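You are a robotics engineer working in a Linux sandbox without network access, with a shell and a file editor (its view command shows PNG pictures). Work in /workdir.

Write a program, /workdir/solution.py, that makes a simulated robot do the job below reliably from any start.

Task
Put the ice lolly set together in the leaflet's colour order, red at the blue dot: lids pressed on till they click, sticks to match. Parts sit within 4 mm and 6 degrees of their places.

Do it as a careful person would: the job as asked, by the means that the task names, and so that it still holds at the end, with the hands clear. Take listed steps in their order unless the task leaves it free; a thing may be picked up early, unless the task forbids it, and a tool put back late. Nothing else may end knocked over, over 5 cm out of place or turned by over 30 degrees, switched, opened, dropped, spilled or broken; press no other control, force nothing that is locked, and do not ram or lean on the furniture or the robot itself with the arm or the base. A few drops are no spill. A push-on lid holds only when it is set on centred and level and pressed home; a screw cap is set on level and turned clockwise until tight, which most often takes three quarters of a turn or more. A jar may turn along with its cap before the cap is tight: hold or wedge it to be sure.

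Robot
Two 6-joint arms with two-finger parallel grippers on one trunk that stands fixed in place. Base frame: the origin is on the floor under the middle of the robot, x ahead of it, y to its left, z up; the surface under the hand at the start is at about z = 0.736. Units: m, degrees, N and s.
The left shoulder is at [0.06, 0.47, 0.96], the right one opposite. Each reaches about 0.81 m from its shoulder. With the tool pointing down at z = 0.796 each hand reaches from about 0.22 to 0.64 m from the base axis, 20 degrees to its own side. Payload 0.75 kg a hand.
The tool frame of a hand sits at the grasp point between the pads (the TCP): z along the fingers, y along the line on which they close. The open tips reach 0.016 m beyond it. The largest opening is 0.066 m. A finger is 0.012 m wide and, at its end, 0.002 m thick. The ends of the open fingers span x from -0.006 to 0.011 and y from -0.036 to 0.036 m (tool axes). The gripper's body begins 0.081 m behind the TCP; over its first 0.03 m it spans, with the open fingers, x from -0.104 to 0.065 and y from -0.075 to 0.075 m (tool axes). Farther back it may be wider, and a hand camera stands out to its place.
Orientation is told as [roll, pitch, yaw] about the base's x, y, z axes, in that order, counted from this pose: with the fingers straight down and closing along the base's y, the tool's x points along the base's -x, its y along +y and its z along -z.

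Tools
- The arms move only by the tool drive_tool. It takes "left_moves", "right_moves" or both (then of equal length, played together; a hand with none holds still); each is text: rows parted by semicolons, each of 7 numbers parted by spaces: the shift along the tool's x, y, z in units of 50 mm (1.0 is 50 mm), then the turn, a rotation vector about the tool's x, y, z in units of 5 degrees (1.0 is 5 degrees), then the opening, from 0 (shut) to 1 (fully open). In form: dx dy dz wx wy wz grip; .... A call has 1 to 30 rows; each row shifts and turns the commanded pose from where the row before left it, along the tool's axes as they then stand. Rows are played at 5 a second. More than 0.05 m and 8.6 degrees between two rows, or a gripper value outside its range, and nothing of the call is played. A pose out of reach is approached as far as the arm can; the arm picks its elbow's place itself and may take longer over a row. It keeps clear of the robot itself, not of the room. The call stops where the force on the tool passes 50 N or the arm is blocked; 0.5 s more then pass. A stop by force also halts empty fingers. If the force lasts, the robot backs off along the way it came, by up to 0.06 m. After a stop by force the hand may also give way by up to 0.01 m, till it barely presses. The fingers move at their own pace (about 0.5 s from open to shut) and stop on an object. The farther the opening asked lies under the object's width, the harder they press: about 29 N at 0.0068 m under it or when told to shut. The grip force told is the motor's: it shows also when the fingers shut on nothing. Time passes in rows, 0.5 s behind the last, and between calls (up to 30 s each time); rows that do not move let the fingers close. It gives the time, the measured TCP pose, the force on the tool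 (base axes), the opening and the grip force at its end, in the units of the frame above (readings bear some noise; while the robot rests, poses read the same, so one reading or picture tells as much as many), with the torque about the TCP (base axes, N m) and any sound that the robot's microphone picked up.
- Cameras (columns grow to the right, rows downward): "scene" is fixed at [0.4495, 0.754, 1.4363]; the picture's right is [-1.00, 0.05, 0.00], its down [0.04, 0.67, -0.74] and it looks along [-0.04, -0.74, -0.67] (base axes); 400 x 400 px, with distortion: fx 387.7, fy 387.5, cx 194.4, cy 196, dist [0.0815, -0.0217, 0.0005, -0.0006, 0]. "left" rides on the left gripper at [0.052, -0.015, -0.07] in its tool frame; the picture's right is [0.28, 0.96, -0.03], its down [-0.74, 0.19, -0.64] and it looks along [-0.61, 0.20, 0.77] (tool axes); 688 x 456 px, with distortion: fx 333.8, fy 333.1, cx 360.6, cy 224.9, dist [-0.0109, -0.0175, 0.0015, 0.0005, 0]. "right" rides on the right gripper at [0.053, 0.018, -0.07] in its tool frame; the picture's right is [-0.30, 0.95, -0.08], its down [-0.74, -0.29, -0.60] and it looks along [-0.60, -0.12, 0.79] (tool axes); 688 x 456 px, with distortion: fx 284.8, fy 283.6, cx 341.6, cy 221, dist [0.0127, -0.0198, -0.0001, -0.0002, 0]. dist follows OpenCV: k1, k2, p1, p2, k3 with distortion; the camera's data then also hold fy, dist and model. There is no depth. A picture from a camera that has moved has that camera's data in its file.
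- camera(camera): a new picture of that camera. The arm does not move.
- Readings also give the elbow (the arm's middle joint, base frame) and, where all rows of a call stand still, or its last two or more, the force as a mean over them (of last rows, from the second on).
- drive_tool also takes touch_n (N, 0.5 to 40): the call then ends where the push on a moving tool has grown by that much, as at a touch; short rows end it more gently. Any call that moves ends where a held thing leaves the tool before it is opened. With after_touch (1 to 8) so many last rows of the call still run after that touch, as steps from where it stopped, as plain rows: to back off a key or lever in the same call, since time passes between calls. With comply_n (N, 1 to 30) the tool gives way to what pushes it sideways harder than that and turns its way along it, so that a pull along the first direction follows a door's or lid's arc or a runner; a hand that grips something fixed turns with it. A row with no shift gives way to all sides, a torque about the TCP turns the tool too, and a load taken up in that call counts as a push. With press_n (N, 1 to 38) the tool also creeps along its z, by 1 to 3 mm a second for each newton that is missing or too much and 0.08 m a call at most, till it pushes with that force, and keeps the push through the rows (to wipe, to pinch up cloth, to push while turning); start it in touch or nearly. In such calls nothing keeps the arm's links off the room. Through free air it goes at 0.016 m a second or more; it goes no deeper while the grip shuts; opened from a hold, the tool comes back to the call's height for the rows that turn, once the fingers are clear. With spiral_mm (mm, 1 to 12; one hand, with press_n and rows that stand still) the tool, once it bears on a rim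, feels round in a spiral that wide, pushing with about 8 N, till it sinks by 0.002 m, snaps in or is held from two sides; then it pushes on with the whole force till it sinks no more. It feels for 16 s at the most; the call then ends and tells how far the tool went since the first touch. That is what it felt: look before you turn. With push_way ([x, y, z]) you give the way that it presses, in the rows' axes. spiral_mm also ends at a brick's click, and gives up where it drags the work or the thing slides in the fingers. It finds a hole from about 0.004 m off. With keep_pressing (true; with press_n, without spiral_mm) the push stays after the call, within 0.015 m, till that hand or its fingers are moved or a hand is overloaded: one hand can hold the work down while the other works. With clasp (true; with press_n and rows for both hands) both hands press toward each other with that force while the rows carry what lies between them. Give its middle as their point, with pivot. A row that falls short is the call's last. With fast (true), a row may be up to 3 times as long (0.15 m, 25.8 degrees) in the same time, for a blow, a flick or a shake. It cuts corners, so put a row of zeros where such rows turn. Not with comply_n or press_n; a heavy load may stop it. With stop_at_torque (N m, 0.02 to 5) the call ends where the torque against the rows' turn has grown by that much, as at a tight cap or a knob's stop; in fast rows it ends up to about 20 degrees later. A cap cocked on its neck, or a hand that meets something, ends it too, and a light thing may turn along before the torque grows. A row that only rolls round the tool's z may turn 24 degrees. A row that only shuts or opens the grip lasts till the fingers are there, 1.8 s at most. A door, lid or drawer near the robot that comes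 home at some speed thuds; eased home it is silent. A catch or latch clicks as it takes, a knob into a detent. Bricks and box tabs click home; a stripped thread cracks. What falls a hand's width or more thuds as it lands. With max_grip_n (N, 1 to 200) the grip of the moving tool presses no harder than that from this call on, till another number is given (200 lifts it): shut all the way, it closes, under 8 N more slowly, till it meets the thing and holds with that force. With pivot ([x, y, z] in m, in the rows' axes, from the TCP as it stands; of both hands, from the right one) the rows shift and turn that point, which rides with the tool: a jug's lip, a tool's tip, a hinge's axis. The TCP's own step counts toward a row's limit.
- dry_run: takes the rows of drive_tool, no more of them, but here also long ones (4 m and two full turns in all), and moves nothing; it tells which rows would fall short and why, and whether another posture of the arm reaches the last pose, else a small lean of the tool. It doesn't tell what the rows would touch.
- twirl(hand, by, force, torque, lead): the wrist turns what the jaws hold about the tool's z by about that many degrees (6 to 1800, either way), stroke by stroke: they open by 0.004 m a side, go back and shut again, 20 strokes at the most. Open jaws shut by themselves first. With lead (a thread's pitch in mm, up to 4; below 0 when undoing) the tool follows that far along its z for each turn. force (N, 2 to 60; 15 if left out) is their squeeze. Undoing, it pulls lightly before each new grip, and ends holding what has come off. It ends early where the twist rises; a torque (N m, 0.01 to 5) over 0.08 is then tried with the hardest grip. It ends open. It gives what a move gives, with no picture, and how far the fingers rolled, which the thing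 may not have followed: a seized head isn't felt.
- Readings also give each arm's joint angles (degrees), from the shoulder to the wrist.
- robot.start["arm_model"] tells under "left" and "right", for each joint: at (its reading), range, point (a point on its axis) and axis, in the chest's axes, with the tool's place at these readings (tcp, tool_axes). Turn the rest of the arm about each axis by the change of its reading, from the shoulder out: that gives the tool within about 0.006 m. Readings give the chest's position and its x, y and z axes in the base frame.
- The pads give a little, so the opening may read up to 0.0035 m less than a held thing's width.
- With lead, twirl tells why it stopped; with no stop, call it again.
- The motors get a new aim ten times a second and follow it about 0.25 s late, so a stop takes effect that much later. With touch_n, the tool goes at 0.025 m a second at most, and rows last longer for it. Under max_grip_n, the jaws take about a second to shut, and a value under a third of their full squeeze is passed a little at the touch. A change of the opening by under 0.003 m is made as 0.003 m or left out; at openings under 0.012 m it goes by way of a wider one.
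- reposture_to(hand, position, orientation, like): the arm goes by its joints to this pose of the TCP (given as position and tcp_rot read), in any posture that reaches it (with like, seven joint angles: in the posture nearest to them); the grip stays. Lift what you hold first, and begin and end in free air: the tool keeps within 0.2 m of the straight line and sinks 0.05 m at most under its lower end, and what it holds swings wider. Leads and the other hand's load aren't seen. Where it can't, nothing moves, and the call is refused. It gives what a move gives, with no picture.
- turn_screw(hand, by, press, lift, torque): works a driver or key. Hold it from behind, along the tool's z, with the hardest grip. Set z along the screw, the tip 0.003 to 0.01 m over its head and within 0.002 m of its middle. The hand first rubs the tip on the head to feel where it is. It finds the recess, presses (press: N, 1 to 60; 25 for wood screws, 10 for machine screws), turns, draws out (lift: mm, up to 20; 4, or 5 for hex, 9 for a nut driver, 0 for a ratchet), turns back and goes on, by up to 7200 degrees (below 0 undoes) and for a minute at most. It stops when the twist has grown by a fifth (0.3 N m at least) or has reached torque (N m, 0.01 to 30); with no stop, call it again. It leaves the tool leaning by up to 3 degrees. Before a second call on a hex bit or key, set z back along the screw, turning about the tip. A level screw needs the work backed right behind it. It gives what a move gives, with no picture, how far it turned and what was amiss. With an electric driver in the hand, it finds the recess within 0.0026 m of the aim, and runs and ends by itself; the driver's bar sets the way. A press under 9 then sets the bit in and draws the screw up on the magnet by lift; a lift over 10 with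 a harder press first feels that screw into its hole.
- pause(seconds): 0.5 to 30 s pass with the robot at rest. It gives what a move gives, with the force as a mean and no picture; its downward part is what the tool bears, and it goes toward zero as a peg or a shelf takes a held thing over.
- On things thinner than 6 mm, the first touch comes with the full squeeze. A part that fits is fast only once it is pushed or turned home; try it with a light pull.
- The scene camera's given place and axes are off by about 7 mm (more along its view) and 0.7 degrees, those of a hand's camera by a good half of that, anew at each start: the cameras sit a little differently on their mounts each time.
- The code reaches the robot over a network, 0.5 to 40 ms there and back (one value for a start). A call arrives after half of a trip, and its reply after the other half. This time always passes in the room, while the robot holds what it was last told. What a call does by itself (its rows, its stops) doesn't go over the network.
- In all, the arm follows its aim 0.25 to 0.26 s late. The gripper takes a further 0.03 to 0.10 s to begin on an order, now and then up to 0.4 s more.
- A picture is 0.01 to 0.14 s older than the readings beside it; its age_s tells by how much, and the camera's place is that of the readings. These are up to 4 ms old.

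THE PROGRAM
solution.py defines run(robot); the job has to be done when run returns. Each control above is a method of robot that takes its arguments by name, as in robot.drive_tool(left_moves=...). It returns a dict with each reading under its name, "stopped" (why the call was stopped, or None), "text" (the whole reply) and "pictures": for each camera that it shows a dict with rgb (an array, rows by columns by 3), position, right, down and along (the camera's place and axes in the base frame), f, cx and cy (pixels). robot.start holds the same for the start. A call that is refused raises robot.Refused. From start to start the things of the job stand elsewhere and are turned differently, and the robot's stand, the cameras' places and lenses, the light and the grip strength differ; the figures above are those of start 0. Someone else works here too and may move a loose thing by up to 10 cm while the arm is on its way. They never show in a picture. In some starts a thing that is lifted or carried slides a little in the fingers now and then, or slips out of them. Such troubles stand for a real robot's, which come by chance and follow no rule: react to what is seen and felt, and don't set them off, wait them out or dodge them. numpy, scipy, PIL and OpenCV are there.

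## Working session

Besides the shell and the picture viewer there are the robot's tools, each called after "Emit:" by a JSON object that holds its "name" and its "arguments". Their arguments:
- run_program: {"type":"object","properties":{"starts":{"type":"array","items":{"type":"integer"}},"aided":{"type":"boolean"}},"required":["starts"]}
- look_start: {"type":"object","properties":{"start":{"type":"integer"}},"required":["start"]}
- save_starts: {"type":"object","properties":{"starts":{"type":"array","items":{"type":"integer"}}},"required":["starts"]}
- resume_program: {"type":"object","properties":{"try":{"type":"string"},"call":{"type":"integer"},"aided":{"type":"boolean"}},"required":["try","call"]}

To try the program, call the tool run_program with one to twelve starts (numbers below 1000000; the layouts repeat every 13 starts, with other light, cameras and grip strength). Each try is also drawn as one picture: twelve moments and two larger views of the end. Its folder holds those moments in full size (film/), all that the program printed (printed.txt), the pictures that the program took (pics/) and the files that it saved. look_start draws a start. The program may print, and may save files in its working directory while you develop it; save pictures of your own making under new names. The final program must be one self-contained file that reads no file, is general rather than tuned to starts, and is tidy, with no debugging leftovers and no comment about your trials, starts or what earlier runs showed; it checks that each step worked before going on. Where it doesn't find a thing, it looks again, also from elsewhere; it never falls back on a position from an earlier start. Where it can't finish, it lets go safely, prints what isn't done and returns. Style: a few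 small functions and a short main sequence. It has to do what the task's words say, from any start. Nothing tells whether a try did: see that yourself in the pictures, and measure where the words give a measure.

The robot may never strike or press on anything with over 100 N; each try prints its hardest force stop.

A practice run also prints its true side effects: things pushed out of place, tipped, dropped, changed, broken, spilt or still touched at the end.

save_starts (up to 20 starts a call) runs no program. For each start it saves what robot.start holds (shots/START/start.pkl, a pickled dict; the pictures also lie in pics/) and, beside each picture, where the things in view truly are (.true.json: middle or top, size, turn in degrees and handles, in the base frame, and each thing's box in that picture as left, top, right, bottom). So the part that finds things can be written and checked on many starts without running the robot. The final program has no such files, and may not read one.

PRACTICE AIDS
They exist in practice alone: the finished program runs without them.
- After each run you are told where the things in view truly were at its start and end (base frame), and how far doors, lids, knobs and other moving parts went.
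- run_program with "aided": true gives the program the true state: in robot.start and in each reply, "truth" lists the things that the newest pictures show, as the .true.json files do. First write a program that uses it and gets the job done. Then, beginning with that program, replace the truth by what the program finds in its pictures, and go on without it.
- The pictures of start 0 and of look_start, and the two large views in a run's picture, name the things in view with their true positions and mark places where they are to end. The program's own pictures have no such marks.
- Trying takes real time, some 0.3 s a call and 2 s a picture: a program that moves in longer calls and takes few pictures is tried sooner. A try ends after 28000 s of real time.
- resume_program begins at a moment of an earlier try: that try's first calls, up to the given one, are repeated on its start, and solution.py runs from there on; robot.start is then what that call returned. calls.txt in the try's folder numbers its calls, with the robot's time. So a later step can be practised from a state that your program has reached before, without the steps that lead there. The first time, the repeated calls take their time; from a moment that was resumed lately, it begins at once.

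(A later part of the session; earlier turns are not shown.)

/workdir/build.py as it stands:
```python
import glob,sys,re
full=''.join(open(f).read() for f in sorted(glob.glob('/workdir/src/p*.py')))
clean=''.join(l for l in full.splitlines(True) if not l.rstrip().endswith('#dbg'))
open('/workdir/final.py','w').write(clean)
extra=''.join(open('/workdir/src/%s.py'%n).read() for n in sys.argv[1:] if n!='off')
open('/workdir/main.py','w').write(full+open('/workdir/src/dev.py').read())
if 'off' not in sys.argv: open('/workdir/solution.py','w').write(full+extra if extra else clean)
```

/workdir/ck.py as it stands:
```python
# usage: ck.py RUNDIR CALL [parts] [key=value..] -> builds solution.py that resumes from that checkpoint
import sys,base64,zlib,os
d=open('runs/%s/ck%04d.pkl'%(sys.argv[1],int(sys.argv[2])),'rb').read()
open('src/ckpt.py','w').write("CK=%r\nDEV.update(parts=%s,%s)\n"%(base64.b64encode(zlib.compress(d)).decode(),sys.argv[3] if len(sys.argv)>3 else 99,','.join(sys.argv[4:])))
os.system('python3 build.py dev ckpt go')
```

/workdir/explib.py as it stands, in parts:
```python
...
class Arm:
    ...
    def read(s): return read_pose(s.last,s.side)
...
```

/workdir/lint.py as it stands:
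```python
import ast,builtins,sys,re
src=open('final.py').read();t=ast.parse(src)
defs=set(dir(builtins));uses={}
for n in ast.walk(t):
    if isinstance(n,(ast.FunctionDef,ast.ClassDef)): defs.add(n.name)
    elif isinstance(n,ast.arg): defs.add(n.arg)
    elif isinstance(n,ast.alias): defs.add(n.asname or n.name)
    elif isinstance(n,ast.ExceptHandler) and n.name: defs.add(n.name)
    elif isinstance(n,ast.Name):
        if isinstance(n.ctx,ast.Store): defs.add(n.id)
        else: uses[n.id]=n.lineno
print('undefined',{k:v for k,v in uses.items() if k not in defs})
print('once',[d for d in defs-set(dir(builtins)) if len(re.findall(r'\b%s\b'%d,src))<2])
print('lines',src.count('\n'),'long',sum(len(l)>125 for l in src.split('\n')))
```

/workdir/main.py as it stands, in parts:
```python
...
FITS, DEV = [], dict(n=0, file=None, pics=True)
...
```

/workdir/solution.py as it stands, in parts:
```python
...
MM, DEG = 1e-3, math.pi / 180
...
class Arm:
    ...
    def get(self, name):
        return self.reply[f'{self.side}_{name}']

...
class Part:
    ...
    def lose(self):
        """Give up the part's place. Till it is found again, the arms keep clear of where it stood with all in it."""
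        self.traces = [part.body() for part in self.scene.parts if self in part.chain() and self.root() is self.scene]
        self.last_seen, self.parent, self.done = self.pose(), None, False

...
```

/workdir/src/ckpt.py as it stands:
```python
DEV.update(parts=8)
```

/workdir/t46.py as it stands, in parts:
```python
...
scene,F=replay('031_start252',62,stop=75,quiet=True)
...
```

```bash
cd /workdir && cat runs/049_start319/printed.txt; grep -v "settle\|trim\|press" runs/049_start319/log.txt | cut -c1-170 | head -70
```

```text
#401 CHECKPOINT cpu 1 None None
#401 SEARCH white mould 0.12
#420  CAPPED green lid True
#420  JUDGE green lid [ 0.05  0.25 -1.51  1.51 -0.48  0.22] True
#420  found white mould on white stand [452.12  86.10 780.27] [-0.00 -0.02  1.00] 0.74
#420  JUDGE white mould [-0.03 -0.23 -0.83 -1.03  0.18  0.24] True
#420 CHECKPOINT cpu 9 [4.42 6.00] [31.09 13.00]
#433  FINAL white stand 1.00
#433  FINAL white mould 0.93
#433  JUDGE white mould [ 0.94 -0.52 -0.12 -1.01 -1.26 -0.66] True
#433  FINAL white mould nan
#433  JUDGE white mould [ 0.65  0.51 -0.36  0.17 -0.69  0.20] True
#433  FINAL white mould nan
#433  JUDGE white mould [ 0.36 -0.77 -0.32 -0.82  0.14 -1.02] True
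#433  FINAL white mould 0.91
#433  JUDGE white mould [ 0.86  0.30 -0.16  0.00 -0.95 -0.41] True
#433  FINAL red lid 1.03
#433  JUDGE red lid [ 0.15 -0.05 -0.08 -0.09 -0.21 -0.43] True
#433  FINAL green lid 1.06
#433  JUDGE green lid [ 0.05  0.13 -0.09  0.19 -0.08  0.10] True
#433 CHECKPOINT cpu 11 [ 7.08 10.00] [60.92 22.00]
#433 MOVE yellow lid re+32 0.3
#437   pic 437 r lid:0.95/0/289 lid:0.95/0/289
#440   pic 440 r lid:0.99/0/290 lid:0.99/0/290
#447  at grasp [ 0.67 -0.43 -1.44  0.30 -0.05  0.28]
#448  width 0.0511 0.05195572727441506
#450   pic 450 r lid:0.93/0/260 lid:0.94/0/260
#450  in hand [ 0.01 -0.06 -1.35  0.23 -0.18  0.16]
#452  observer at 0.22, cos 0.10
#454   pic 453 r stand:0.75/0/105 stand:0.75/0/105 mould:0.88/1/185 mould:0.87/1/187 lid:0.87/0/261 lid:0.90/0/287
#454   pic 454 l stand:0.74/1/326 stand:0.74/1/327 mould:0.85/1/98 mould:0.86/1/98 lid:0.91/10/263 lid:0.91/10/263
#454  misfit [ 1.63  1.01 21.91  0.40 -0.01  0.23] True
#460   pic 459 r stand:0.77/8/133 stand:0.79/2/132 mould:0.83/2/107 mould:0.85/1/107 lid:0.91/0/287 lid:0.84/0/261
#460   pic 460 l stand:0.74/4/305 stand:0.73/3/307 mould:- mould:- lid:0.91/1/261 lid:0.91/2/261
#460  misfit [ 1.07  0.71  5.12 -0.64 -0.18 -0.37] True
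#467   pic 466 r stand:0.78/4/143 stand:0.83/2/145 mould:0.72/1/101 mould:0.61/2/99 lid:0.87/0/261 lid:0.84/0/261
#467   pic 467 l stand:0.75/1/280 stand:0.73/3/285 mould:- mould:- lid:0.93/6/264 lid:0.93/6/264
#467  misfit [ 0.02  0.30  1.47 -0.93 -0.09 -0.02] True
#467  pre [ 0.02  0.30  1.47 -0.93 -0.09 -0.02]
#470   pic 469 r stand:0.78/2/146 stand:0.78/3/142 mould:- mould:- lid:0.90/0/287 lid:0.85/0/261
#470   pic 470 l stand:0.74/0/279 stand:0.74/8/296 mould:- mould:- lid:0.94/1/264 lid:0.94/2/264
#470  misfit [ 0.05  0.48 -0.79 -0.96 -0.01  0.04] True
#470  PECK 0 -0.8
#473   pic 472 r stand:0.76/2/135 stand:0.76/1/133 mould:0.79/11/109 mould:0.84/1/108 lid:0.90/0/287 lid:0.87/0/261
#473   pic 473 l stand:0.74/0/280 stand:0.75/7/313 mould:- mould:- lid:0.92/7/261 lid:0.92/8/261
#473  misfit [-0.23  1.40  3.18 -1.80 -0.43 -0.52] True
#478   pic 477 r stand:0.72/1/126 stand:0.76/3/120 mould:0.78/2/111 mould:0.78/1/111 lid:0.89/1/286 lid:0.88/0/286
#478   pic 478 l stand:0.75/0/285 stand:0.74/2/312 mould:- mould:- lid:0.90/4/263 lid:0.90/7/263
#478  misfit [ 1.09  1.29  6.62  0.39 -0.24 -0.24] True
#486   pic 485 r stand:0.75/1/137 stand:0.77/4/139 mould:0.73/3/99 mould:0.74/2/101 lid:0.88/0/287 lid:0.85/0/263
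#486   pic 486 l stand:0.75/0/281 stand:0.74/2/315 mould:- mould:- lid:0.91/2/263 lid:0.91/3/264
#486  misfit [-0.06  0.53  1.33 -0.43 -0.14  0.02] True
#486  pre [-0.06  0.53  1.33 -0.43 -0.14  0.02]
#489   pic 488 r stand:0.74/0/132 stand:0.76/0/132 mould:- mould:- lid:0.87/0/261 lid:0.85/0/261
#489   pic 489 l stand:0.74/0/278 stand:0.74/0/280 mould:- mould:- lid:0.89/0/264 lid:0.89/1/264
#489  misfit [-0.50  1.21 -2.73 -0.20 -0.06  0.26] True
#489  PECK 1 -2.7
#496   TEXT ['heard: snap']
#503   pic 502 r stand:0.78/1/176 stand:0.78/1/177 mould:- mould:- lid:0.88/1/290 lid:0.87/1/291
#503   pic 503 l stand:0.77/0/282 stand:0.76/2/317 mould:- mould:- lid:0.95/16/292 lid:0.95/16/292
#503  JUDGE white mould [-0.05 -0.13  0.45 -0.55 -0.21  0.43] True
#503  JUDGE yellow lid [-0.07  0.04 -0.72  0.32  0.31  0.37] True
#503 CHECKPOINT cpu 18 [19.37 31.00] [119.02  71.00]
```

```bash
cd /workdir && python3 ck.py 048_start319 401 2 && cat >> src/ckpt.py <<'EOF'
_assemble = assemble
def assemble(scene):
    if not DEV.get('forced'):
        DEV['forced']=1
        lid = scene.lids['green']; m = lid.parent
        scene.belief.x[m.slot][3] = 4.5 * DEG
        lid.lose(); m.done = False
        scene.lids['red'].parent.lose()
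    _assemble(scene)
EOF
python3 build.py dev ckpt go && python3 -c "import ast;ast.parse(open('solution.py').read())"
```

```text
(no output)
```

Emit:
{"name": "resume_program", "arguments": {"try": "048_start319", "call": 401}}

```text
start 319: the program ran to its end; ended at 656 s after 35 calls; force stops 0; side effects: none; picture: runs/050_start319/film.png
truly, at the start (base frame, m): lolly stand middle [0.422, 0.107, 0.76], turned -39.0 degrees; lolly mould middle [0.39, 0.314, 0.777], turned 13.0 degrees; red lolly stick middle [0.612, 0.064, 0.795], turned 100.0 degrees; lolly mould middle [0.4, 0.44, 0.777], turned -168.0 degrees; yellow lolly stick middle [0.592, 0.158, 0.795], turned 100.0 degrees; lolly mould middle [0.521, 0.294, 0.777], turned -61.0 degrees; green lolly stick middle [0.583, 0.205, 0.795], turned -78.0 degrees; lolly mould middle [0.558, 0.518, 0.777], turned -139.0 degrees; blue lolly stick middle [0.603, 0.111, 0.795], turned -80.0 degrees; red drip lid middle [0.481, -0.234, 0.744], turned -80.0 degrees; yellow drip lid middle [0.539, -0.103, 0.744], turned -6.0 degrees; green drip lid middle [0.399, -0.066, 0.744], turned -113.0 degrees; blue drip lid middle [0.588, -0.226, 0.744], turned 59.0 degrees; stick holder middle [0.597, 0.135, 0.754], turned -80.0 degrees
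truly, at the end (base frame, m): lolly stand middle [0.417, 0.11, 0.76], turned -39.0 degrees; lolly mould middle [0.391, 0.132, 0.781], turned -39.0 degrees; red lolly stick middle [0.612, 0.064, 0.795], turned 100.0 degrees; lolly mould middle [0.443, 0.09, 0.781], turned 141.0 degrees; yellow lolly stick middle [0.592, 0.158, 0.795], turned 100.0 degrees; lolly mould middle [0.339, 0.174, 0.781], turned -39.0 degrees; green lolly stick middle [0.583, 0.205, 0.795], turned -78.0 degrees; lolly mould middle [0.496, 0.047, 0.781], turned 141.0 degrees; blue lolly stick middle [0.603, 0.111, 0.795], turned -80.0 degrees; red drip lid middle [0.339, 0.174, 0.825], turned -40.0 degrees; yellow drip lid middle [0.539, -0.103, 0.744], turned -6.0 degrees; green drip lid middle [0.443, 0.09, 0.825], turned -39.0 degrees; blue drip lid middle [0.588, -0.226, 0.744], turned 59.0 degrees; stick holder middle [0.597, 0.135, 0.754], turned -80.0 degrees
```

```bash
cd /workdir && d=$(ls -d runs/*_start319 | tail -1); echo $d; cat $d/printed.txt; grep -v "settle\|trim\|press" $d/log.txt | cut -c1-170 | head -30
```

```text
runs/050_start319
#401 CHECKPOINT cpu 0 None None
#401 SEARCH white mould 0.12
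#410  CAPPED red lid True
#410  JUDGE red lid [-0.08  0.08 -0.07  0.57  0.38 -0.68] True
#410  found white mould on white stand [348.85 172.56 780.62] [ 0.01 -0.00  1.00] 0.74
#410  JUDGE white mould [ 0.16 -0.07 -0.03 -0.32 -0.43 -0.69] True
#410 CHECKPOINT cpu 5 [2.15 3.00] [21.19  6.00]
#410 SEARCH green lid 0.12
#425  found green lid on white mould [451.98  87.35 823.73] [0.01 0.01 1.00] 0.93
#425  JUDGE green lid [-0.31  3.49 -1.12 -5.26 -0.46 -0.47] True
#436  FINAL white stand 0.97
#436  FINAL white mould 1.02
#436  JUDGE white mould [ 0.11  0.03 -0.27 -0.00 -0.15  0.14] True
#436  FINAL white mould nan
#436  JUDGE white mould [ 0.22  1.51 -0.81  0.92 -0.17  0.79] True
#436  FINAL white mould nan
#436  JUDGE white mould [-0.16 -0.22 -0.27 -0.18  0.00 -0.88] True
#436  FINAL white mould 0.85
#436  JUDGE white mould [ 0.93  1.14 -0.02  1.05 -1.07 -0.16] True
#436  FINAL red lid 1.04
#436  JUDGE red lid [-0.05 -0.03 -0.07 -0.03  0.07 -0.42] True
#436  FINAL green lid 1.06
#436  JUDGE green lid [ 0.04  0.10 -0.24  0.05 -0.10 -0.33] True
#436 CHECKPOINT cpu 11 [ 8.87 13.00] [63.93 22.00]
```

```bash
cd /workdir && python3 build.py && python3 lint.py; awk 'length>120' solution.py; wc -l solution.py; grep -n "dbg\|DEV\|FITS\|log(\|open(" solution.py; cp solution.py tmp/final_051.py; diff tmp/final_047.py solution.py
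```

```text
undefined {}
once ['run', '__str__']
lines 1746 long 0
1746 solution.py
1545a1546,1561
> def find_capped(scene, mould, views):
>     """Search a mould's window for its lid, which would hide it there. Tells whether the two were found."""
>     lid = next((lid for lid in scene.lids.values() if lid.goal and lid.goal.parent is mould), None)
>     if not lid or lid.root() or not scene.stand.parent:
>         return False
>     before, bearer = scene.belief.state(), lid.parent
>     for part in (mould, lid):
>         part.attach(*part.goal[:3], SEAT_PLAY[part.kind])
>     mould.done = agreement(scene, lid, views) > PLAINLY_SEEN
>     if not mould.done:
>         scene.belief.restore(before)
>         mould.parent, lid.parent = None, bearer
>     judge(lid)
>     return mould.done
> 
> 
1553c1569
<         if not part.parent and find(scene, part, views):
---
>         if not part.parent and (find_capped(scene, part, views) or find(scene, part, views)):
1634c1650,1652
<     if part.done or not (part.root() and part.goal.parent.root()):
---
>     if fast_lids and part.parent is scene.stand and not part.done:
>         inspect(scene)
>     if part.done or not all(needed.root() for needed in (part.goal.parent, part, *fast_lids)):
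```

Emit:
{"name": "run_program", "arguments": {"starts": [321,322,323,324,325,326,327,328,329,330,331,332]}}

```text
start 321: the program ran to its end; ended at 889 s after 718 calls; force stops 0; side effects: none; picture: runs/051_start321/film.png
truly, at the start (base frame, m): lolly stand middle [0.44, 0.054, 0.769], turned 92.0 degrees; lolly mould middle [0.372, 0.316, 0.787], turned -179.0 degrees; red lolly stick middle [0.569, 0.046, 0.807], turned -100.0 degrees; lolly mould middle [0.336, 0.173, 0.787], turned -57.0 degrees; yellow lolly stick middle [0.551, -0.054, 0.807], turned -100.0 degrees; lolly mould middle [0.505, 0.263, 0.787], turned 132.0 degrees; green lolly stick middle [0.581, 0.096, 0.807], turned -100.0 degrees; lolly mould middle [0.527, 0.16, 0.787], turned -24.0 degrees; blue lolly stick middle [0.563, -0.005, 0.807], turned -100.0 degrees; red drip lid middle [0.372, -0.176, 0.752], turned 164.0 degrees; yellow drip lid middle [0.57, -0.146, 0.752], turned 88.0 degrees; green drip lid middle [0.568, -0.348, 0.752], turned 159.0 degrees; blue drip lid middle [0.467, -0.14, 0.752], turned 164.0 degrees; stick holder middle [0.566, 0.021, 0.763], turned -100.0 degrees
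truly, at the end (base frame, m): lolly stand middle [0.437, 0.052, 0.769], turned 92.0 degrees; red lolly stick middle [0.441, -0.055, 0.828], turned -89.0 degrees; lolly mould middle [0.438, 0.016, 0.792], turned -88.0 degrees; yellow lolly stick middle [0.438, 0.016, 0.828], turned -88.0 degrees; lolly mould middle [0.435, 0.088, 0.792], turned 92.0 degrees; green lolly stick middle [0.435, 0.088, 0.828], turned -89.0 degrees; lolly mould middle [0.441, -0.055, 0.792], turned -88.0 degrees; blue lolly stick middle [0.433, 0.16, 0.828], turned -89.0 degrees; red drip lid middle [0.441, -0.055, 0.839], turned -89.0 degrees; yellow drip lid middle [0.438, 0.016, 0.839], turned 93.0 degrees; green drip lid middle [0.435, 0.088, 0.839], turned -89.0 degrees; blue drip lid middle [0.433, 0.16, 0.839], turned 91.0 degrees
The lolly set is put together.

start 322: the program ran to its end; ended at 1034 s after 858 calls; force stops 0; side effects: none; picture: runs/051_start322/film.png
truly, at the start (base frame, m): lolly stand middle [0.393, -0.071, 0.768], turned -82.0 degrees; lolly mould middle [0.377, 0.194, 0.785], turned -65.0 degrees; red lolly stick middle [0.596, 0.039, 0.805], turned -93.0 degrees; lolly mould middle [0.42, 0.403, 0.785], turned 101.0 degrees; yellow lolly stick middle [0.59, -0.062, 0.805], turned -93.0 degrees; lolly mould middle [0.498, 0.167, 0.785], turned 27.0 degrees; green lolly stick middle [0.596, -0.012, 0.805], turned -93.0 degrees; lolly mould middle [0.502, 0.278, 0.785], turned 127.0 degrees; blue lolly stick middle [0.586, 0.087, 0.805], turned -91.0 degrees; red drip lid middle [0.352, -0.345, 0.751], turned -13.0 degrees; yellow drip lid middle [0.593, -0.157, 0.751], turned -30.0 degrees; green drip lid middle [0.674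, -0.287, 0.751], turned 53.0 degrees; blue drip lid middle [0.542, -0.297, 0.751], turned -163.0 degrees; stick holder middle [0.596, 0.014, 0.762], turned -93.0 degrees
truly, at the end (base frame, m): lolly stand middle [0.381, -0.08, 0.768], turned -81.0 degrees; lolly mould middle [0.375, -0.045, 0.79], turned -81.0 degrees; red lolly stick middle [0.363, 0.024, 0.825], turned -80.0 degrees; lolly mould middle [0.398, -0.185, 0.79], turned 99.0 degrees; yellow lolly stick middle [0.375, -0.046, 0.825], turned -80.0 degrees; lolly mould middle [0.387, -0.115, 0.79], turned -81.0 degrees; green lolly stick middle [0.387, -0.115, 0.825], turned -80.0 degrees; lolly mould middle [0.364, 0.024, 0.79], turned 99.0 degrees; blue lolly stick middle [0.398, -0.185, 0.825], turned -80.0 degrees; red drip lid middle [0.364, 0.024, 0.836], turned 100.0 degrees; yellow drip lid middle [0.375, -0.045, 0.836], turned -80.0 degrees; green drip lid middle [0.387, -0.115, 0.836], turned 100.0 degrees; blue drip lid middle [0.398, -0.185, 0.836], turned -80.0 degrees
The lolly set is put together.

start 323: the program ran to its end; ended at 940 s after 677 calls; force stops 0; side effects: none; picture: runs/051_start323/film.png
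truly, at the start (base frame, m): lolly stand middle [0.345, 0.155, 0.776], turned -30.0 degrees; lolly mould middle [0.362, 0.354, 0.795], turned 22.0 degrees; red lolly stick middle [0.575, 0.133, 0.816], turned -85.0 degrees; lolly mould middle [0.575, 0.265, 0.795], turned 86.0 degrees; yellow lolly stick middle [0.585, 0.026, 0.816], turned -85.0 degrees; lolly mould middle [0.66, 0.167, 0.795], turned -180.0 degrees; green lolly stick middle [0.574, 0.187, 0.816], turned -85.0 degrees; lolly mould middle [0.643, 0.23, 0.795], turned -75.0 degrees; blue lolly stick middle [0.583, 0.08, 0.816], turned -85.0 degrees; red drip lid middle [0.358, -0.04, 0.758], turned 159.0 degrees; yellow drip lid middle [0.561, -0.052, 0.758], turned -20.0 degrees; green drip lid middle [0.587, -0.183, 0.758], turned 25.0 degrees; blue drip lid middle [0.49, -0.247, 0.758], turned 90.0 degrees; stick holder middle [0.579, 0.107, 0.769], turned -85.0 degrees
truly, at the end (base frame, m): lolly stand middle [0.339, 0.161, 0.776], turned -30.0 degrees; lolly mould middle [0.241, 0.218, 0.8], turned -30.0 degrees; red lolly stick middle [0.241, 0.218, 0.837], turned -30.0 degrees; lolly mould middle [0.306, 0.18, 0.8], turned 150.0 degrees; yellow lolly stick middle [0.306, 0.181, 0.837], turned -28.0 degrees; lolly mould middle [0.436, 0.104, 0.8], turned 150.0 degrees; green lolly stick middle [0.371, 0.143, 0.837], turned 149.0 degrees; lolly mould middle [0.371, 0.142, 0.8], turned -30.0 degrees; blue lolly stick middle [0.436, 0.104, 0.837], turned 150.0 degrees; red drip lid middle [0.241, 0.218, 0.849], turned -31.0 degrees; yellow drip lid middle [0.306, 0.18, 0.849], turned -30.0 degrees; green drip lid middle [0.371, 0.142, 0.849], turned 150.0 degrees; blue drip lid middle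 [0.436, 0.104, 0.849], turned 150.0 degrees
The lolly set is put together.

start 324: the program ran to its end; ended at 1041 s after 767 calls; force stops 0; side effects: none; picture: runs/051_start324/film.png
truly, at the start (base frame, m): lolly stand middle [0.371, 0.028, 0.762], turned -13.0 degrees; lolly mould middle [0.612, 0.436, 0.779], turned 60.0 degrees; red lolly stick middle [0.573, 0.093, 0.798], turned 91.0 degrees; lolly mould middle [0.439, 0.215, 0.779], turned 13.0 degrees; yellow lolly stick middle [0.573, 0.044, 0.798], turned -89.0 degrees; lolly mould middle [0.491, 0.188, 0.779], turned -99.0 degrees; green lolly stick middle [0.571, 0.193, 0.798], turned -89.0 degrees; lolly mould middle [0.507, 0.332, 0.779], turned -150.0 degrees; blue lolly stick middle [0.569, 0.143, 0.798], turned 91.0 degrees; red drip lid middle [0.535, -0.14, 0.745], turned 174.0 degrees; yellow drip lid middle [0.555, -0.074, 0.745], turned 169.0 degrees; green drip lid middle [0.5, -0.236, 0.745], turned 67.0 degrees; blue drip lid middle [0.394, -0.202, 0.745], turned -171.0 degrees; stick holder middle [0.571, 0.118, 0.756], turned -89.0 degrees; leaflet middle [0.783, 0.044, 0.871], turned -102.0 degrees
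truly, at the end (base frame, m): lolly stand middle [0.362, 0.028, 0.762], turned -14.0 degrees; lolly mould middle [0.328, 0.037, 0.784], turned -14.0 degrees; red lolly stick middle [0.26, 0.054, 0.818], turned -14.0 degrees; lolly mould middle [0.395, 0.021, 0.784], turned -14.0 degrees; yellow lolly stick middle [0.327, 0.037, 0.818], turned 167.0 degrees; lolly mould middle [0.26, 0.053, 0.784], turned 166.0 degrees; green lolly stick middle [0.394, 0.021, 0.818], turned 167.0 degrees; lolly mould middle [0.462, 0.003, 0.784], turned 166.0 degrees; blue lolly stick middle [0.462, 0.004, 0.818], turned 167.0 degrees; red drip lid middle [0.26, 0.053, 0.829], turned 166.0 degrees; yellow drip lid middle [0.328, 0.037, 0.829], turned 167.0 degrees; green drip lid middle [0.395, 0.021, 0.829], turned -13.0 degrees; blue drip lid middle [0.462, 0.003, 0.829], turned 167.0 degrees
The lolly set is put together.

start 325: the program ran to its end; ended at 919 s after 701 calls; force stops 0; side effects: none; picture: runs/051_start325/film.png
truly, at the start (base frame, m): lolly stand middle [0.361, 0.069, 0.763], turned -76.0 degrees; lolly mould middle [0.496, 0.402, 0.782], turned -5.0 degrees; red lolly stick middle [0.548, 0.163, 0.802], turned -91.0 degrees; lolly mould middle [0.576, 0.262, 0.782], turned 148.0 degrees; yellow lolly stick middle [0.546, 0.057, 0.802], turned -91.0 degrees; lolly mould middle [0.395, 0.359, 0.782], turned -9.0 degrees; green lolly stick middle [0.545, 0.004, 0.802], turned -91.0 degrees; lolly mould middle [0.481, 0.313, 0.782], turned 172.0 degrees; blue lolly stick middle [0.547, 0.11, 0.802], turned -91.0 degrees; red drip lid middle [0.505, -0.21, 0.745], turned 46.0 degrees; yellow drip lid middle [0.301, -0.084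, 0.745], turned -168.0 degrees; green drip lid middle [0.376, -0.219, 0.745], turned -9.0 degrees; blue drip lid middle [0.556, -0.083, 0.745], turned 3.0 degrees; stick holder middle [0.545, 0.083, 0.757], turned -91.0 degrees
truly, at the end (base frame, m): lolly stand middle [0.357, 0.069, 0.763], turned -76.0 degrees; lolly mould middle [0.348, 0.106, 0.787], turned -76.0 degrees; red lolly stick middle [0.328, 0.178, 0.824], turned -75.0 degrees; lolly mould middle [0.384, -0.039, 0.787], turned 104.0 degrees; yellow lolly stick middle [0.348, 0.106, 0.824], turned -75.0 degrees; lolly mould middle [0.366, 0.033, 0.787], turned -76.0 degrees; green lolly stick middle [0.366, 0.033, 0.824], turned -75.0 degrees; lolly mould middle [0.328, 0.178, 0.787], turned 104.0 degrees; blue lolly stick middle [0.384, -0.04, 0.824], turned -76.0 degrees; red drip lid middle [0.328, 0.178, 0.835], turned 105.0 degrees; yellow drip lid middle [0.348, 0.106, 0.835], turned 105.0 degrees; green drip lid middle [0.366, 0.033, 0.835], turned 105.0 degrees; blue drip lid middle [0.384, -0.039, 0.835], turned 104.0 degrees
The lolly set is put together.

start 326: the program ran to its end; ended at 909 s after 691 calls; force stops 0; side effects: none; picture: runs/051_start326/film.png
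truly, at the start (base frame, m): lolly stand middle [0.393, -0.069, 0.758], turned -38.0 degrees; lolly mould middle [0.477, 0.062, 0.775], turned 50.0 degrees; red lolly stick middle [0.579, -0.124, 0.794], turned -79.0 degrees; lolly mould middle [0.414, 0.159, 0.775], turned 104.0 degrees; yellow lolly stick middle [0.602, -0.22, 0.794], turned -79.0 degrees; lolly mould middle [0.584, 0.28, 0.775], turned 173.0 degrees; green lolly stick middle [0.575, -0.174, 0.794], turned -69.0 degrees; lolly mould middle [0.464, 0.301, 0.775], turned -9.0 degrees; blue lolly stick middle [0.573, -0.076, 0.794], turned -79.0 degrees; red drip lid middle [0.504, -0.349, 0.742], turned -2.0 degrees; yellow drip lid middle [0.401, -0.292, 0.742], turned -161.0 degrees; green drip lid middle [0.38, -0.39, 0.742], turned -43.0 degrees; blue drip lid middle [0.594, -0.303, 0.742], turned -177.0 degrees; stick holder middle [0.586, -0.148, 0.752], turned -79.0 degrees
truly, at the end (base frame, m): lolly stand middle [0.385, -0.068, 0.758], turned -37.0 degrees; lolly mould middle [0.466, -0.129, 0.78], turned -37.0 degrees; red lolly stick middle [0.303, -0.007, 0.814], turned -37.0 degrees; lolly mould middle [0.303, -0.007, 0.78], turned 143.0 degrees; yellow lolly stick middle [0.358, -0.048, 0.814], turned -36.0 degrees; lolly mould middle [0.413, -0.088, 0.78], turned 143.0 degrees; green lolly stick middle [0.413, -0.089, 0.814], turned -38.0 degrees; lolly mould middle [0.358, -0.048, 0.78], turned -37.0 degrees; blue lolly stick middle [0.467, -0.13, 0.814], turned -38.0 degrees; red drip lid middle [0.303, -0.007, 0.824], turned 144.0 degrees; yellow drip lid middle [0.358, -0.048, 0.824], turned -37.0 degrees; green drip lid middle [0.413, -0.088, 0.824], turned -38.0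 degrees; blue drip lid middle [0.466, -0.129, 0.824], turned 142.0 degrees
The lolly set is put together.

start 327: the program ran to its end; ended at 998 s after 816 calls; force stops 0; side effects: none; picture: runs/051_start327/film.png
truly, at the start (base frame, m): lolly stand middle [0.398, 0.048, 0.766], turned -154.0 degrees; lolly mould middle [0.489, 0.434, 0.785], turned -65.0 degrees; red lolly stick middle [0.627, 0.098, 0.805], turned -97.0 degrees; lolly mould middle [0.341, 0.274, 0.785], turned 66.0 degrees; yellow lolly stick middle [0.624, 0.045, 0.805], turned 83.0 degrees; lolly mould middle [0.411, 0.382, 0.785], turned 94.0 degrees; green lolly stick middle [0.637, 0.151, 0.805], turned -97.0 degrees; lolly mould middle [0.477, 0.335, 0.785], turned 93.0 degrees; blue lolly stick middle [0.615, -0.008, 0.805], turned 83.0 degrees; red drip lid middle [0.667, -0.314, 0.748], turned -26.0 degrees; yellow drip lid middle [0.584, -0.173, 0.748], turned 113.0 degrees; green drip lid middle [0.374, -0.233, 0.748], turned -152.0 degrees; blue drip lid middle [0.476, -0.276, 0.748], turned -100.0 degrees; stick holder middle [0.626, 0.072, 0.759], turned -97.0 degrees
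truly, at the end (base frame, m): lolly stand middle [0.395, 0.05, 0.766], turned -155.0 degrees; lolly mould middle [0.496, 0.098, 0.79], turned 25.0 degrees; red lolly stick middle [0.496, 0.097, 0.827], turned -154.0 degrees; lolly mould middle [0.361, 0.034, 0.79], turned 25.0 degrees; yellow lolly stick middle [0.428, 0.065, 0.827], turned 24.0 degrees; lolly mould middle [0.294, 0.003, 0.79], turned 25.0 degrees; green lolly stick middle [0.36, 0.034, 0.827], turned -156.0 degrees; lolly mould middle [0.428, 0.066, 0.79], turned -155.0 degrees; blue lolly stick middle [0.294, 0.003, 0.827], turned 26.0 degrees; red drip lid middle [0.496, 0.098, 0.838], turned 26.0 degrees; yellow drip lid middle [0.428, 0.066, 0.838], turned -155.0 degrees; green drip lid middle [0.361, 0.034, 0.838], turned -156.0 degrees; blue drip lid middle [0.294, 0.003, 0.838], turned -154.0 degrees
blue stick: the left arm is not where it should be
blue stick: it has left the fingers
The lolly set is put together.

start 328: the program ran to its end; ended at 970 s after 779 calls; force stops 0; side effects: none; picture: runs/051_start328/film.png
truly, at the start (base frame, m): lolly stand middle [0.339, -0.087, 0.771], turned 86.0 degrees; lolly mould middle [0.5, 0.235, 0.787], turned 114.0 degrees; red lolly stick middle [0.576, 0.025, 0.806], turned -105.0 degrees; lolly mould middle [0.457, 0.305, 0.787], turned -40.0 degrees; yellow lolly stick middle [0.553, -0.069, 0.806], turned -105.0 degrees; lolly mould middle [0.661, 0.168, 0.787], turned -165.0 degrees; green lolly stick middle [0.591, 0.07, 0.806], turned -105.0 degrees; lolly mould middle [0.688, 0.291, 0.787], turned 35.0 degrees; blue lolly stick middle [0.566, -0.023, 0.806], turned -105.0 degrees; red drip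 lid middle [0.605, -0.257, 0.755], turned 154.0 degrees; yellow drip lid middle [0.429, -0.375, 0.755], turned -103.0 degrees; green drip lid middle [0.527, -0.295, 0.755], turned -168.0 degrees; blue drip lid middle [0.477, -0.202, 0.755], turned -110.0 degrees; stick holder middle [0.571, 0.001, 0.765], turned -105.0 degrees
truly, at the end (base frame, m): lolly stand middle [0.338, -0.09, 0.771], turned 86.0 degrees; lolly mould middle [0.346, 0.011, 0.792], turned 86.0 degrees; red lolly stick middle [0.331, -0.192, 0.826], turned -94.0 degrees; lolly mould middle [0.341, -0.057, 0.792], turned -94.0 degrees; yellow lolly stick middle [0.336, -0.125, 0.826], turned -93.0 degrees; lolly mould middle [0.336, -0.124, 0.792], turned 86.0 degrees; green lolly stick middle [0.341, -0.057, 0.826], turned -94.0 degrees; lolly mould middle [0.331, -0.191, 0.792], turned -94.0 degrees; blue lolly stick middle [0.345, 0.011, 0.826], turned -94.0 degrees; red drip lid middle [0.331, -0.191, 0.836], turned -93.0 degrees; yellow drip lid middle [0.336, -0.124, 0.836], turned -93.0 degrees; green drip lid middle [0.341, -0.057, 0.836], turned -94.0 degrees; blue drip lid middle [0.346, 0.011, 0.836], turned -94.0 degrees
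green lid: the green lid is not where it was
The lolly set is put together.

start 329: the program ran to its end; ended at 881 s after 664 calls; force stops 0; side effects: none; picture: runs/051_start329/film.png
truly, at the start (base frame, m): lolly stand middle [0.377, 0.065, 0.756], turned -89.0 degrees; lolly mould middle [0.662, 0.074, 0.773], turned -87.0 degrees; red lolly stick middle [0.542, 0.073, 0.793], turned 77.0 degrees; lolly mould middle [0.492, 0.346, 0.773], turned 164.0 degrees; yellow lolly stick middle [0.55, 0.019, 0.793], turned -99.0 degrees; lolly mould middle [0.628, 0.296, 0.773], turned -168.0 degrees; green lolly stick middle [0.575, 0.166, 0.793], turned -99.0 degrees; lolly mould middle [0.537, 0.26, 0.773], turned -157.0 degrees; blue lolly stick middle [0.564, 0.118, 0.793], turned 81.0 degrees; red drip lid middle [0.451, -0.197, 0.739], turned -111.0 degrees; yellow drip lid middle [0.569, -0.176, 0.739], turned 98.0 degrees; green drip lid middle [0.581, -0.295, 0.739], turned 41.0 degrees; blue drip lid middle [0.51, -0.092, 0.739], turned 111.0 degrees; stick holder middle [0.561, 0.093, 0.75], turned -99.0 degrees; leaflet middle [0.784, 0.115, 0.854], turned -89.0 degrees
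truly, at the end (base frame, m): lolly stand middle [0.373, 0.069, 0.756], turned -87.0 degrees; lolly mould middle [0.367, 0.173, 0.778], turned -87.0 degrees; red lolly stick middle [0.367, 0.173, 0.813], turned 93.0 degrees; lolly mould middle [0.374, 0.035, 0.778], turned 93.0 degrees; yellow lolly stick middle [0.372, 0.104, 0.813], turned -86.0 degrees; lolly mould middle [0.377, -0.035, 0.778], turned 93.0 degrees; green lolly stick middle [0.374, 0.035, 0.813], turned -87.0 degrees; lolly mould middle [0.372, 0.104, 0.778], turned 93.0 degrees; blue lolly stick middle [0.378, -0.035, 0.813], turned 93.0 degrees; red drip lid middle [0.367, 0.173, 0.823], turned -87.0 degrees; yellow drip lid middle [0.372, 0.104, 0.823], turned 93.0 degrees; green drip lid middle [0.374, 0.035, 0.823], turned 93.0 degrees; blue drip lid middle [0.377, -0.035, 0.823], turned 93.0 degrees
The lolly set is put together.

start 330: the program ran to its end; ended at 923 s after 667 calls; force stops 0; side effects: none; picture: runs/051_start330/film.png
truly, at the start (base frame, m): lolly stand middle [0.408, -0.062, 0.771], turned 97.0 degrees; lolly mould middle [0.38, 0.119, 0.788], turned -153.0 degrees; red lolly stick middle [0.597, -0.03, 0.807], turned 86.0 degrees; lolly mould middle [0.423, 0.259, 0.788], turned -15.0 degrees; yellow lolly stick middle [0.594, -0.08, 0.807], turned -94.0 degrees; lolly mould middle [0.526, 0.059, 0.788], turned -107.0 degrees; green lolly stick middle [0.603, 0.068, 0.807], turned -94.0 degrees; lolly mould middle [0.529, 0.186, 0.788], turned -25.0 degrees; blue lolly stick middle [0.597, 0.019, 0.807], turned 86.0 degrees; red drip lid middle [0.55, -0.143, 0.754], turned 11.0 degrees; yellow drip lid middle [0.712, -0.251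, 0.754], turned 134.0 degrees; green drip lid middle [0.298, -0.212, 0.754], turned 138.0 degrees; blue drip lid middle [0.423, -0.308, 0.754], turned 49.0 degrees; stick holder middle [0.597, -0.006, 0.765], turned -94.0 degrees
truly, at the end (base frame, m): lolly stand middle [0.399, -0.07, 0.771], turned 97.0 degrees; lolly mould middle [0.411, -0.174, 0.793], turned -83.0 degrees; red lolly stick middle [0.411, -0.174, 0.827], turned 97.0 degrees; lolly mould middle [0.395, -0.035, 0.793], turned -83.0 degrees; yellow lolly stick middle [0.402, -0.106, 0.827], turned -83.0 degrees; lolly mould middle [0.386, 0.033, 0.793], turned -83.0 degrees; green lolly stick middle [0.395, -0.035, 0.827], turned -84.0 degrees; lolly mould middle [0.402, -0.106, 0.793], turned -83.0 degrees; blue lolly stick middle [0.386, 0.033, 0.827], turned 97.0 degrees; red drip lid middle [0.411, -0.174, 0.838], turned 97.0 degrees; yellow drip lid middle [0.402, -0.106, 0.838], turned 97.0 degrees; green drip lid middle [0.395, -0.035, 0.838], turned -83.0 degrees; blue drip lid middle [0.386, 0.033, 0.838], turned 97.0 degrees
The lolly set is put together.

start 331: the program ran to its end; ended at 1988 s after 1143 calls; force stops 0; side effects: none; picture: runs/051_start331/film.png
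truly, at the start (base frame, m): lolly stand middle [0.3, 0.089, 0.763], turned -82.0 degrees; lolly mould middle [0.429, 0.297, 0.78], turned -76.0 degrees; red lolly stick middle [0.523, -0.005, 0.798], turned 125.0 degrees; lolly mould middle [0.6, 0.452, 0.78], turned -81.0 degrees; yellow lolly stick middle [0.55, -0.044, 0.798], turned -55.0 degrees; lolly mould middle [0.452, 0.38, 0.78], turned -114.0 degrees; green lolly stick middle [0.47, 0.072, 0.798], turned -55.0 degrees; lolly mould middle [0.547, 0.213, 0.78], turned 115.0 degrees; blue lolly stick middle [0.494, 0.032, 0.798], turned 125.0 degrees; red drip lid middle [0.538, -0.154, 0.748], turned 25.0 degrees; yellow drip lid middle [0.678, -0.196, 0.748], turned -34.0 degrees; green drip lid middle [0.565, -0.277, 0.748], turned -59.0 degrees; blue drip lid middle [0.468, -0.225, 0.748], turned 96.0 degrees; stick holder middle [0.509, 0.013, 0.758], turned -55.0 degrees; leaflet middle [0.76, 0.162, 0.877], turned -88.0 degrees
truly, at the end (base frame, m): lolly stand middle [0.289, 0.11, 0.763], turned -81.0 degrees; lolly mould middle [0.305, 0.013, 0.784], turned -81.0 degrees; red lolly stick middle [0.273, 0.208, 0.817], turned 99.0 degrees; lolly mould middle [0.283, 0.143, 0.784], turned -81.0 degrees; yellow lolly stick middle [0.549, -0.042, 0.798], turned -55.0 degrees; lolly mould middle [0.273, 0.208, 0.784], turned 99.0 degrees; green lolly stick middle [0.295, 0.078, 0.817], turned -79.0 degrees; lolly mould middle [0.295, 0.078, 0.784], turned 99.0 degrees; blue lolly stick middle [0.305, 0.013, 0.817], turned 100.0 degrees; red drip lid middle [0.273, 0.208, 0.827], turned 99.0 degrees; yellow drip lid middle [0.278, 0.15, 0.831], turned -84.0 degrees; green drip lid middle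 [0.295, 0.078, 0.827], turned 100.0 degrees; blue drip lid middle [0.305, 0.013, 0.827], turned 99.0 degrees
yellow lid: the yellow lid is not where it was
yellow lid: the yellow lid was not found
yellow lid: the yellow lid is not where it was
yellow lid: the yellow lid is not where it was
yellow lid: the yellow lid is not where it was
Not done: yellow lid, yellow stick

start 332: the program ran to its end; ended at 814 s after 599 calls; force stops 0; side effects: none; picture: runs/051_start332/film.png
truly, at the start (base frame, m): lolly stand middle [0.422, 0.107, 0.76], turned -39.0 degrees; lolly mould middle [0.39, 0.314, 0.777], turned 13.0 degrees; red lolly stick middle [0.612, 0.064, 0.795], turned 100.0 degrees; lolly mould middle [0.4, 0.44, 0.777], turned -168.0 degrees; yellow lolly stick middle [0.592, 0.158, 0.795], turned 100.0 degrees; lolly mould middle [0.52, 0.294, 0.777], turned -61.0 degrees; green lolly stick middle [0.583, 0.205, 0.795], turned -78.0 degrees; lolly mould middle [0.558, 0.518, 0.777], turned -139.0 degrees; blue lolly stick middle [0.603, 0.112, 0.795], turned -80.0 degrees; red drip lid middle [0.481, -0.234, 0.744], turned -80.0 degrees; yellow drip lid middle [0.539, -0.103, 0.744], turned -6.0 degrees; green drip lid middle [0.399, -0.066, 0.744], turned -113.0 degrees; blue drip lid middle [0.588, -0.226, 0.744], turned 59.0 degrees; stick holder middle [0.597, 0.135, 0.754], turned -80.0 degrees
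truly, at the end (base frame, m): lolly stand middle [0.415, 0.112, 0.76], turned -39.0 degrees; lolly mould middle [0.44, 0.091, 0.781], turned -39.0 degrees; red lolly stick middle [0.337, 0.176, 0.815], turned 141.0 degrees; lolly mould middle [0.388, 0.133, 0.781], turned 141.0 degrees; yellow lolly stick middle [0.387, 0.133, 0.815], turned 142.0 degrees; lolly mould middle [0.336, 0.176, 0.781], turned -39.0 degrees; green lolly stick middle [0.44, 0.091, 0.815], turned -39.0 degrees; lolly mould middle [0.493, 0.047, 0.781], turned 141.0 degrees; blue lolly stick middle [0.493, 0.047, 0.815], turned -39.0 degrees; red drip lid middle [0.336, 0.176, 0.825], turned -40.0 degrees; yellow drip lid middle [0.388, 0.133, 0.825], turned -39.0 degrees; green drip lid middle [0.44, 0.091, 0.825], turned 141.0 degrees; blue drip lid middle [0.493, 0.047, 0.825], turned 141.0 degrees
The lolly set is put together.
```

```bash
cd /workdir && cat cp.py && ls runs/051_start331 && ls runs/051_start331/pics | wc -l && head -5 runs/051_start331/calls.txt | cut -c1-300; grep -n -i "snap\|click\|thud" runs/051_start331/calls.txt | cut -c1-100 | head
```

```text
# usage: cp.py RUN a b -> compact call list with picture numbers
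import os,sys
r='runs/'+sys.argv[1];a,b=int(sys.argv[2]),int(sys.argv[3])
fs=sorted([f for f in os.listdir(r+'/pics') if f.endswith('png') and not f.startswith('000')],key=lambda f:int(f.split('_')[0]))
it=iter(fs);out=[];d=0
for l in open(r+'/calls.txt'):
    c=l.split()
    if not c[0].isdigit():continue
    if c[-1]=='camera':
        f=next(it)
        if a<=int(c[0])<=b: out.append(('d%d '%d if d else '')+f.split('_')[0]+f.split('_')[1][0]+('(#%s,%.0fs)'%(c[0],float(c[1])) if len(out)%10==0 else ''))
        d=0
    else:d+=1
print(' '.join(out))
calls.txt
film
film.png
pics
printed.txt
solution.py
680
1 3.6 s drive_tool
2 5.9 s drive_tool
3 7.4 s drive_tool
4 7.5 s camera
5 14.2 s drive_tool
```

View /workdir/runs/051_start331/film.png

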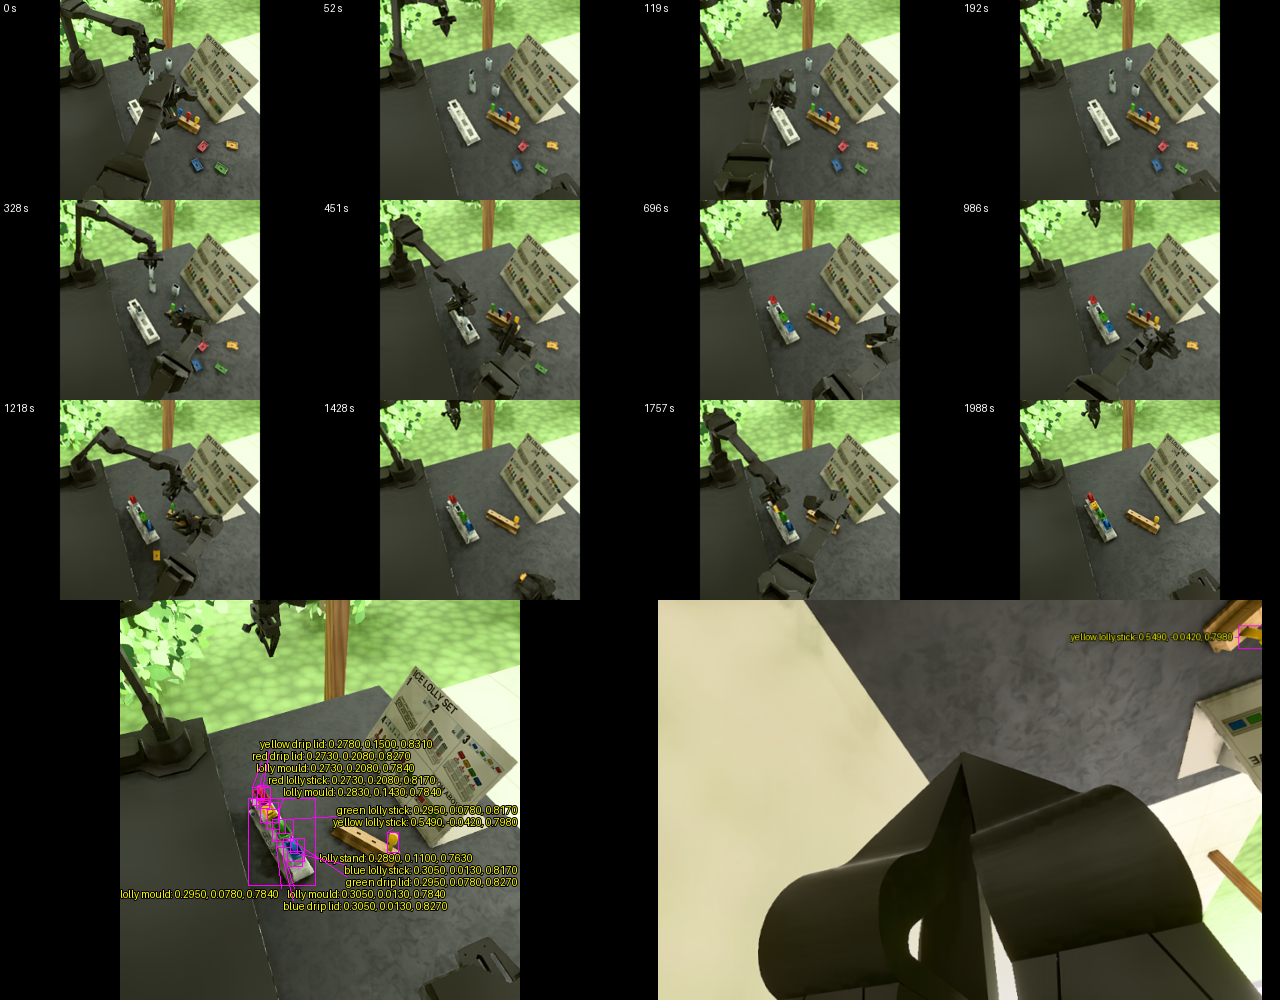

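```bash
cd /workdir && python3 cp.py 051_start331 380 1143 | fold -w 200; cat mont.py
```

```text
d5 422r(#384,577s) d3 426r 427l d5 433r 434l d7 443r 444l d2 447r 448l d12 461r 462l(#423,615s) d2 465r d2 468r d6 476r d2 479r 480l d2 483r 484l d6 491r 492l d13 507r(#466,663s) 508l d2 511r d12 525r
 d2 528r d3 532r d3 537l d2 540l d1 542l d2 545r d2 548r(#505,785s) d2 552r d1 554r d2 557l d1 559l d1 562l d2 565l d1 567l d1 569l d1 571l d2 574r(#529,872s) d1 576r d1 579r d1 581r d1 583r d1 585r d
1 587r d2 591r d1 593r d1 595r d5 602r(#554,986s) d2 605r d1 607r d2 610r d2 614r d10 625r d9 636r d2 639l d2 642l d6 649l d3 653l(#603,1128s) 654r d2 657l 658r d8 667l 668r d14 683l 684r d4 690l 691r
 d6 698l(#647,1158s) 699r d4 704l 705r d3 709l d2 712l d6 719l d3 723l 724r d2 727l 728r(#677,1198s) d7 736l 737r d2 740l 741r d4 746l 747r d2 751l d2 754l d7 762l d2 765l(#713,1237s) 766r d4 771l 772
r d5 778l 779r d4 784l 785r d4 791r d2 794r d3 798r(#745,1305s) d10 810r d2 813r d1 815r d8 824r d8 834r d4 839l d1 841l d3 845r d1 847r d2 850r(#795,1476s) d3 854r d4 859r d2 862r 863l d3 867r 868l d
8 878r 879l d4 884r 885l(#829,1507s) d1 887r 888l d16 905r 906l d2 909r d12 922l d1 924l d1 926l d2 929r d10 941l(#884,1602s) d2 944l d2 947l d2 950l d8 959l d1 962l d4 967r d2 970r d3 974l d1 976l d1
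 978l(#920,1722s) d2 981r d1 983r d2 986r d2 990l d3 994l d4 999l d2 1002l 1003r d2 1006l 1007r(#948,1778s) d7 1015l 1016r d16 1033l 1034r d2 1037l d2 1040l d5 1046l d2 1049l 1050r d3 1054l(#995,1819s
) 1055r d3 1059l 1060r d4 1065l 1066r d1 1068l 1069r d11 1081l 1082r d2 1085l(#1026,1843s) d1 1087l d4 1093l d1 1095l 1096r d3 1100l 1101r d1 1103l 1104r d1 1106l 1107r(#1047,1857s) d16 1124l 1125r d3
 1129l d2 1132l d4 1137l d3 1141l 1142r d2 1145l 1146r d14 1161l(#1101,1917s) 1162r d3 1166l 1167r d1 1169l 1170r d16 1187l 1188r d3 1193l d1 1195l d3 1199r(#1138,1968s) d2 1202r
import cv2,numpy as np,sys
def mont(ims,cols=2,out='tmp/m.png',scale=1):
    h=max(i.shape[0] for i in ims); w=max(i.shape[1] for i in ims)
    ims=[cv2.copyMakeBorder(i,0,h-i.shape[0],0,w-i.shape[1],cv2.BORDER_CONSTANT) for i in ims]
    while len(ims)%cols: ims.append(np.zeros_like(ims[0]))
    m=np.vstack([np.hstack(ims[i:i+cols]) for i in range(0,len(ims),cols)])
    if scale!=1: m=cv2.resize(m,None,fx=scale,fy=scale,interpolation=cv2.INTER_AREA if scale<1 else cv2.INTER_CUBIC)
    cv2.imwrite(out,m)
if __name__=='__main__':
    d=sys.argv[1]; 
    import glob
    ims=[]
    for n in sys.argv[2].split(','):
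        f=sorted(glob.glob(f'{d}/pics/{int(n):03d}_*.png'))[0]
        im=cv2.imread(f)
        if 'scene' not in f: im=im[::-1,::-1].copy()
        cv2.putText(im,n,(5,20),0,0.6,(255,0,255),2); ims.append(im)
    mont(ims,int(sys.argv[3]) if len(sys.argv)>3 else 2,scale=float(sys.argv[4]) if len(sys.argv)>4 else 1)
def tiles(ims,cols=4,w=340,h=260,out='tmp/m.png'):
    mont([cv2.resize(i,None,fx=min(w/i.shape[1],h/i.shape[0]),fy=min(w/i.shape[1],h/i.shape[0]),interpolation=cv2.INTER_AREA) for i in ims],cols,out)
```

```bash
cd /workdir && python3 mont.py runs/051_start331 511,525,528,532,545,548,552,554,602,605,607,610,614,625,636,791 4 0.5
```

```text
(no output)
```

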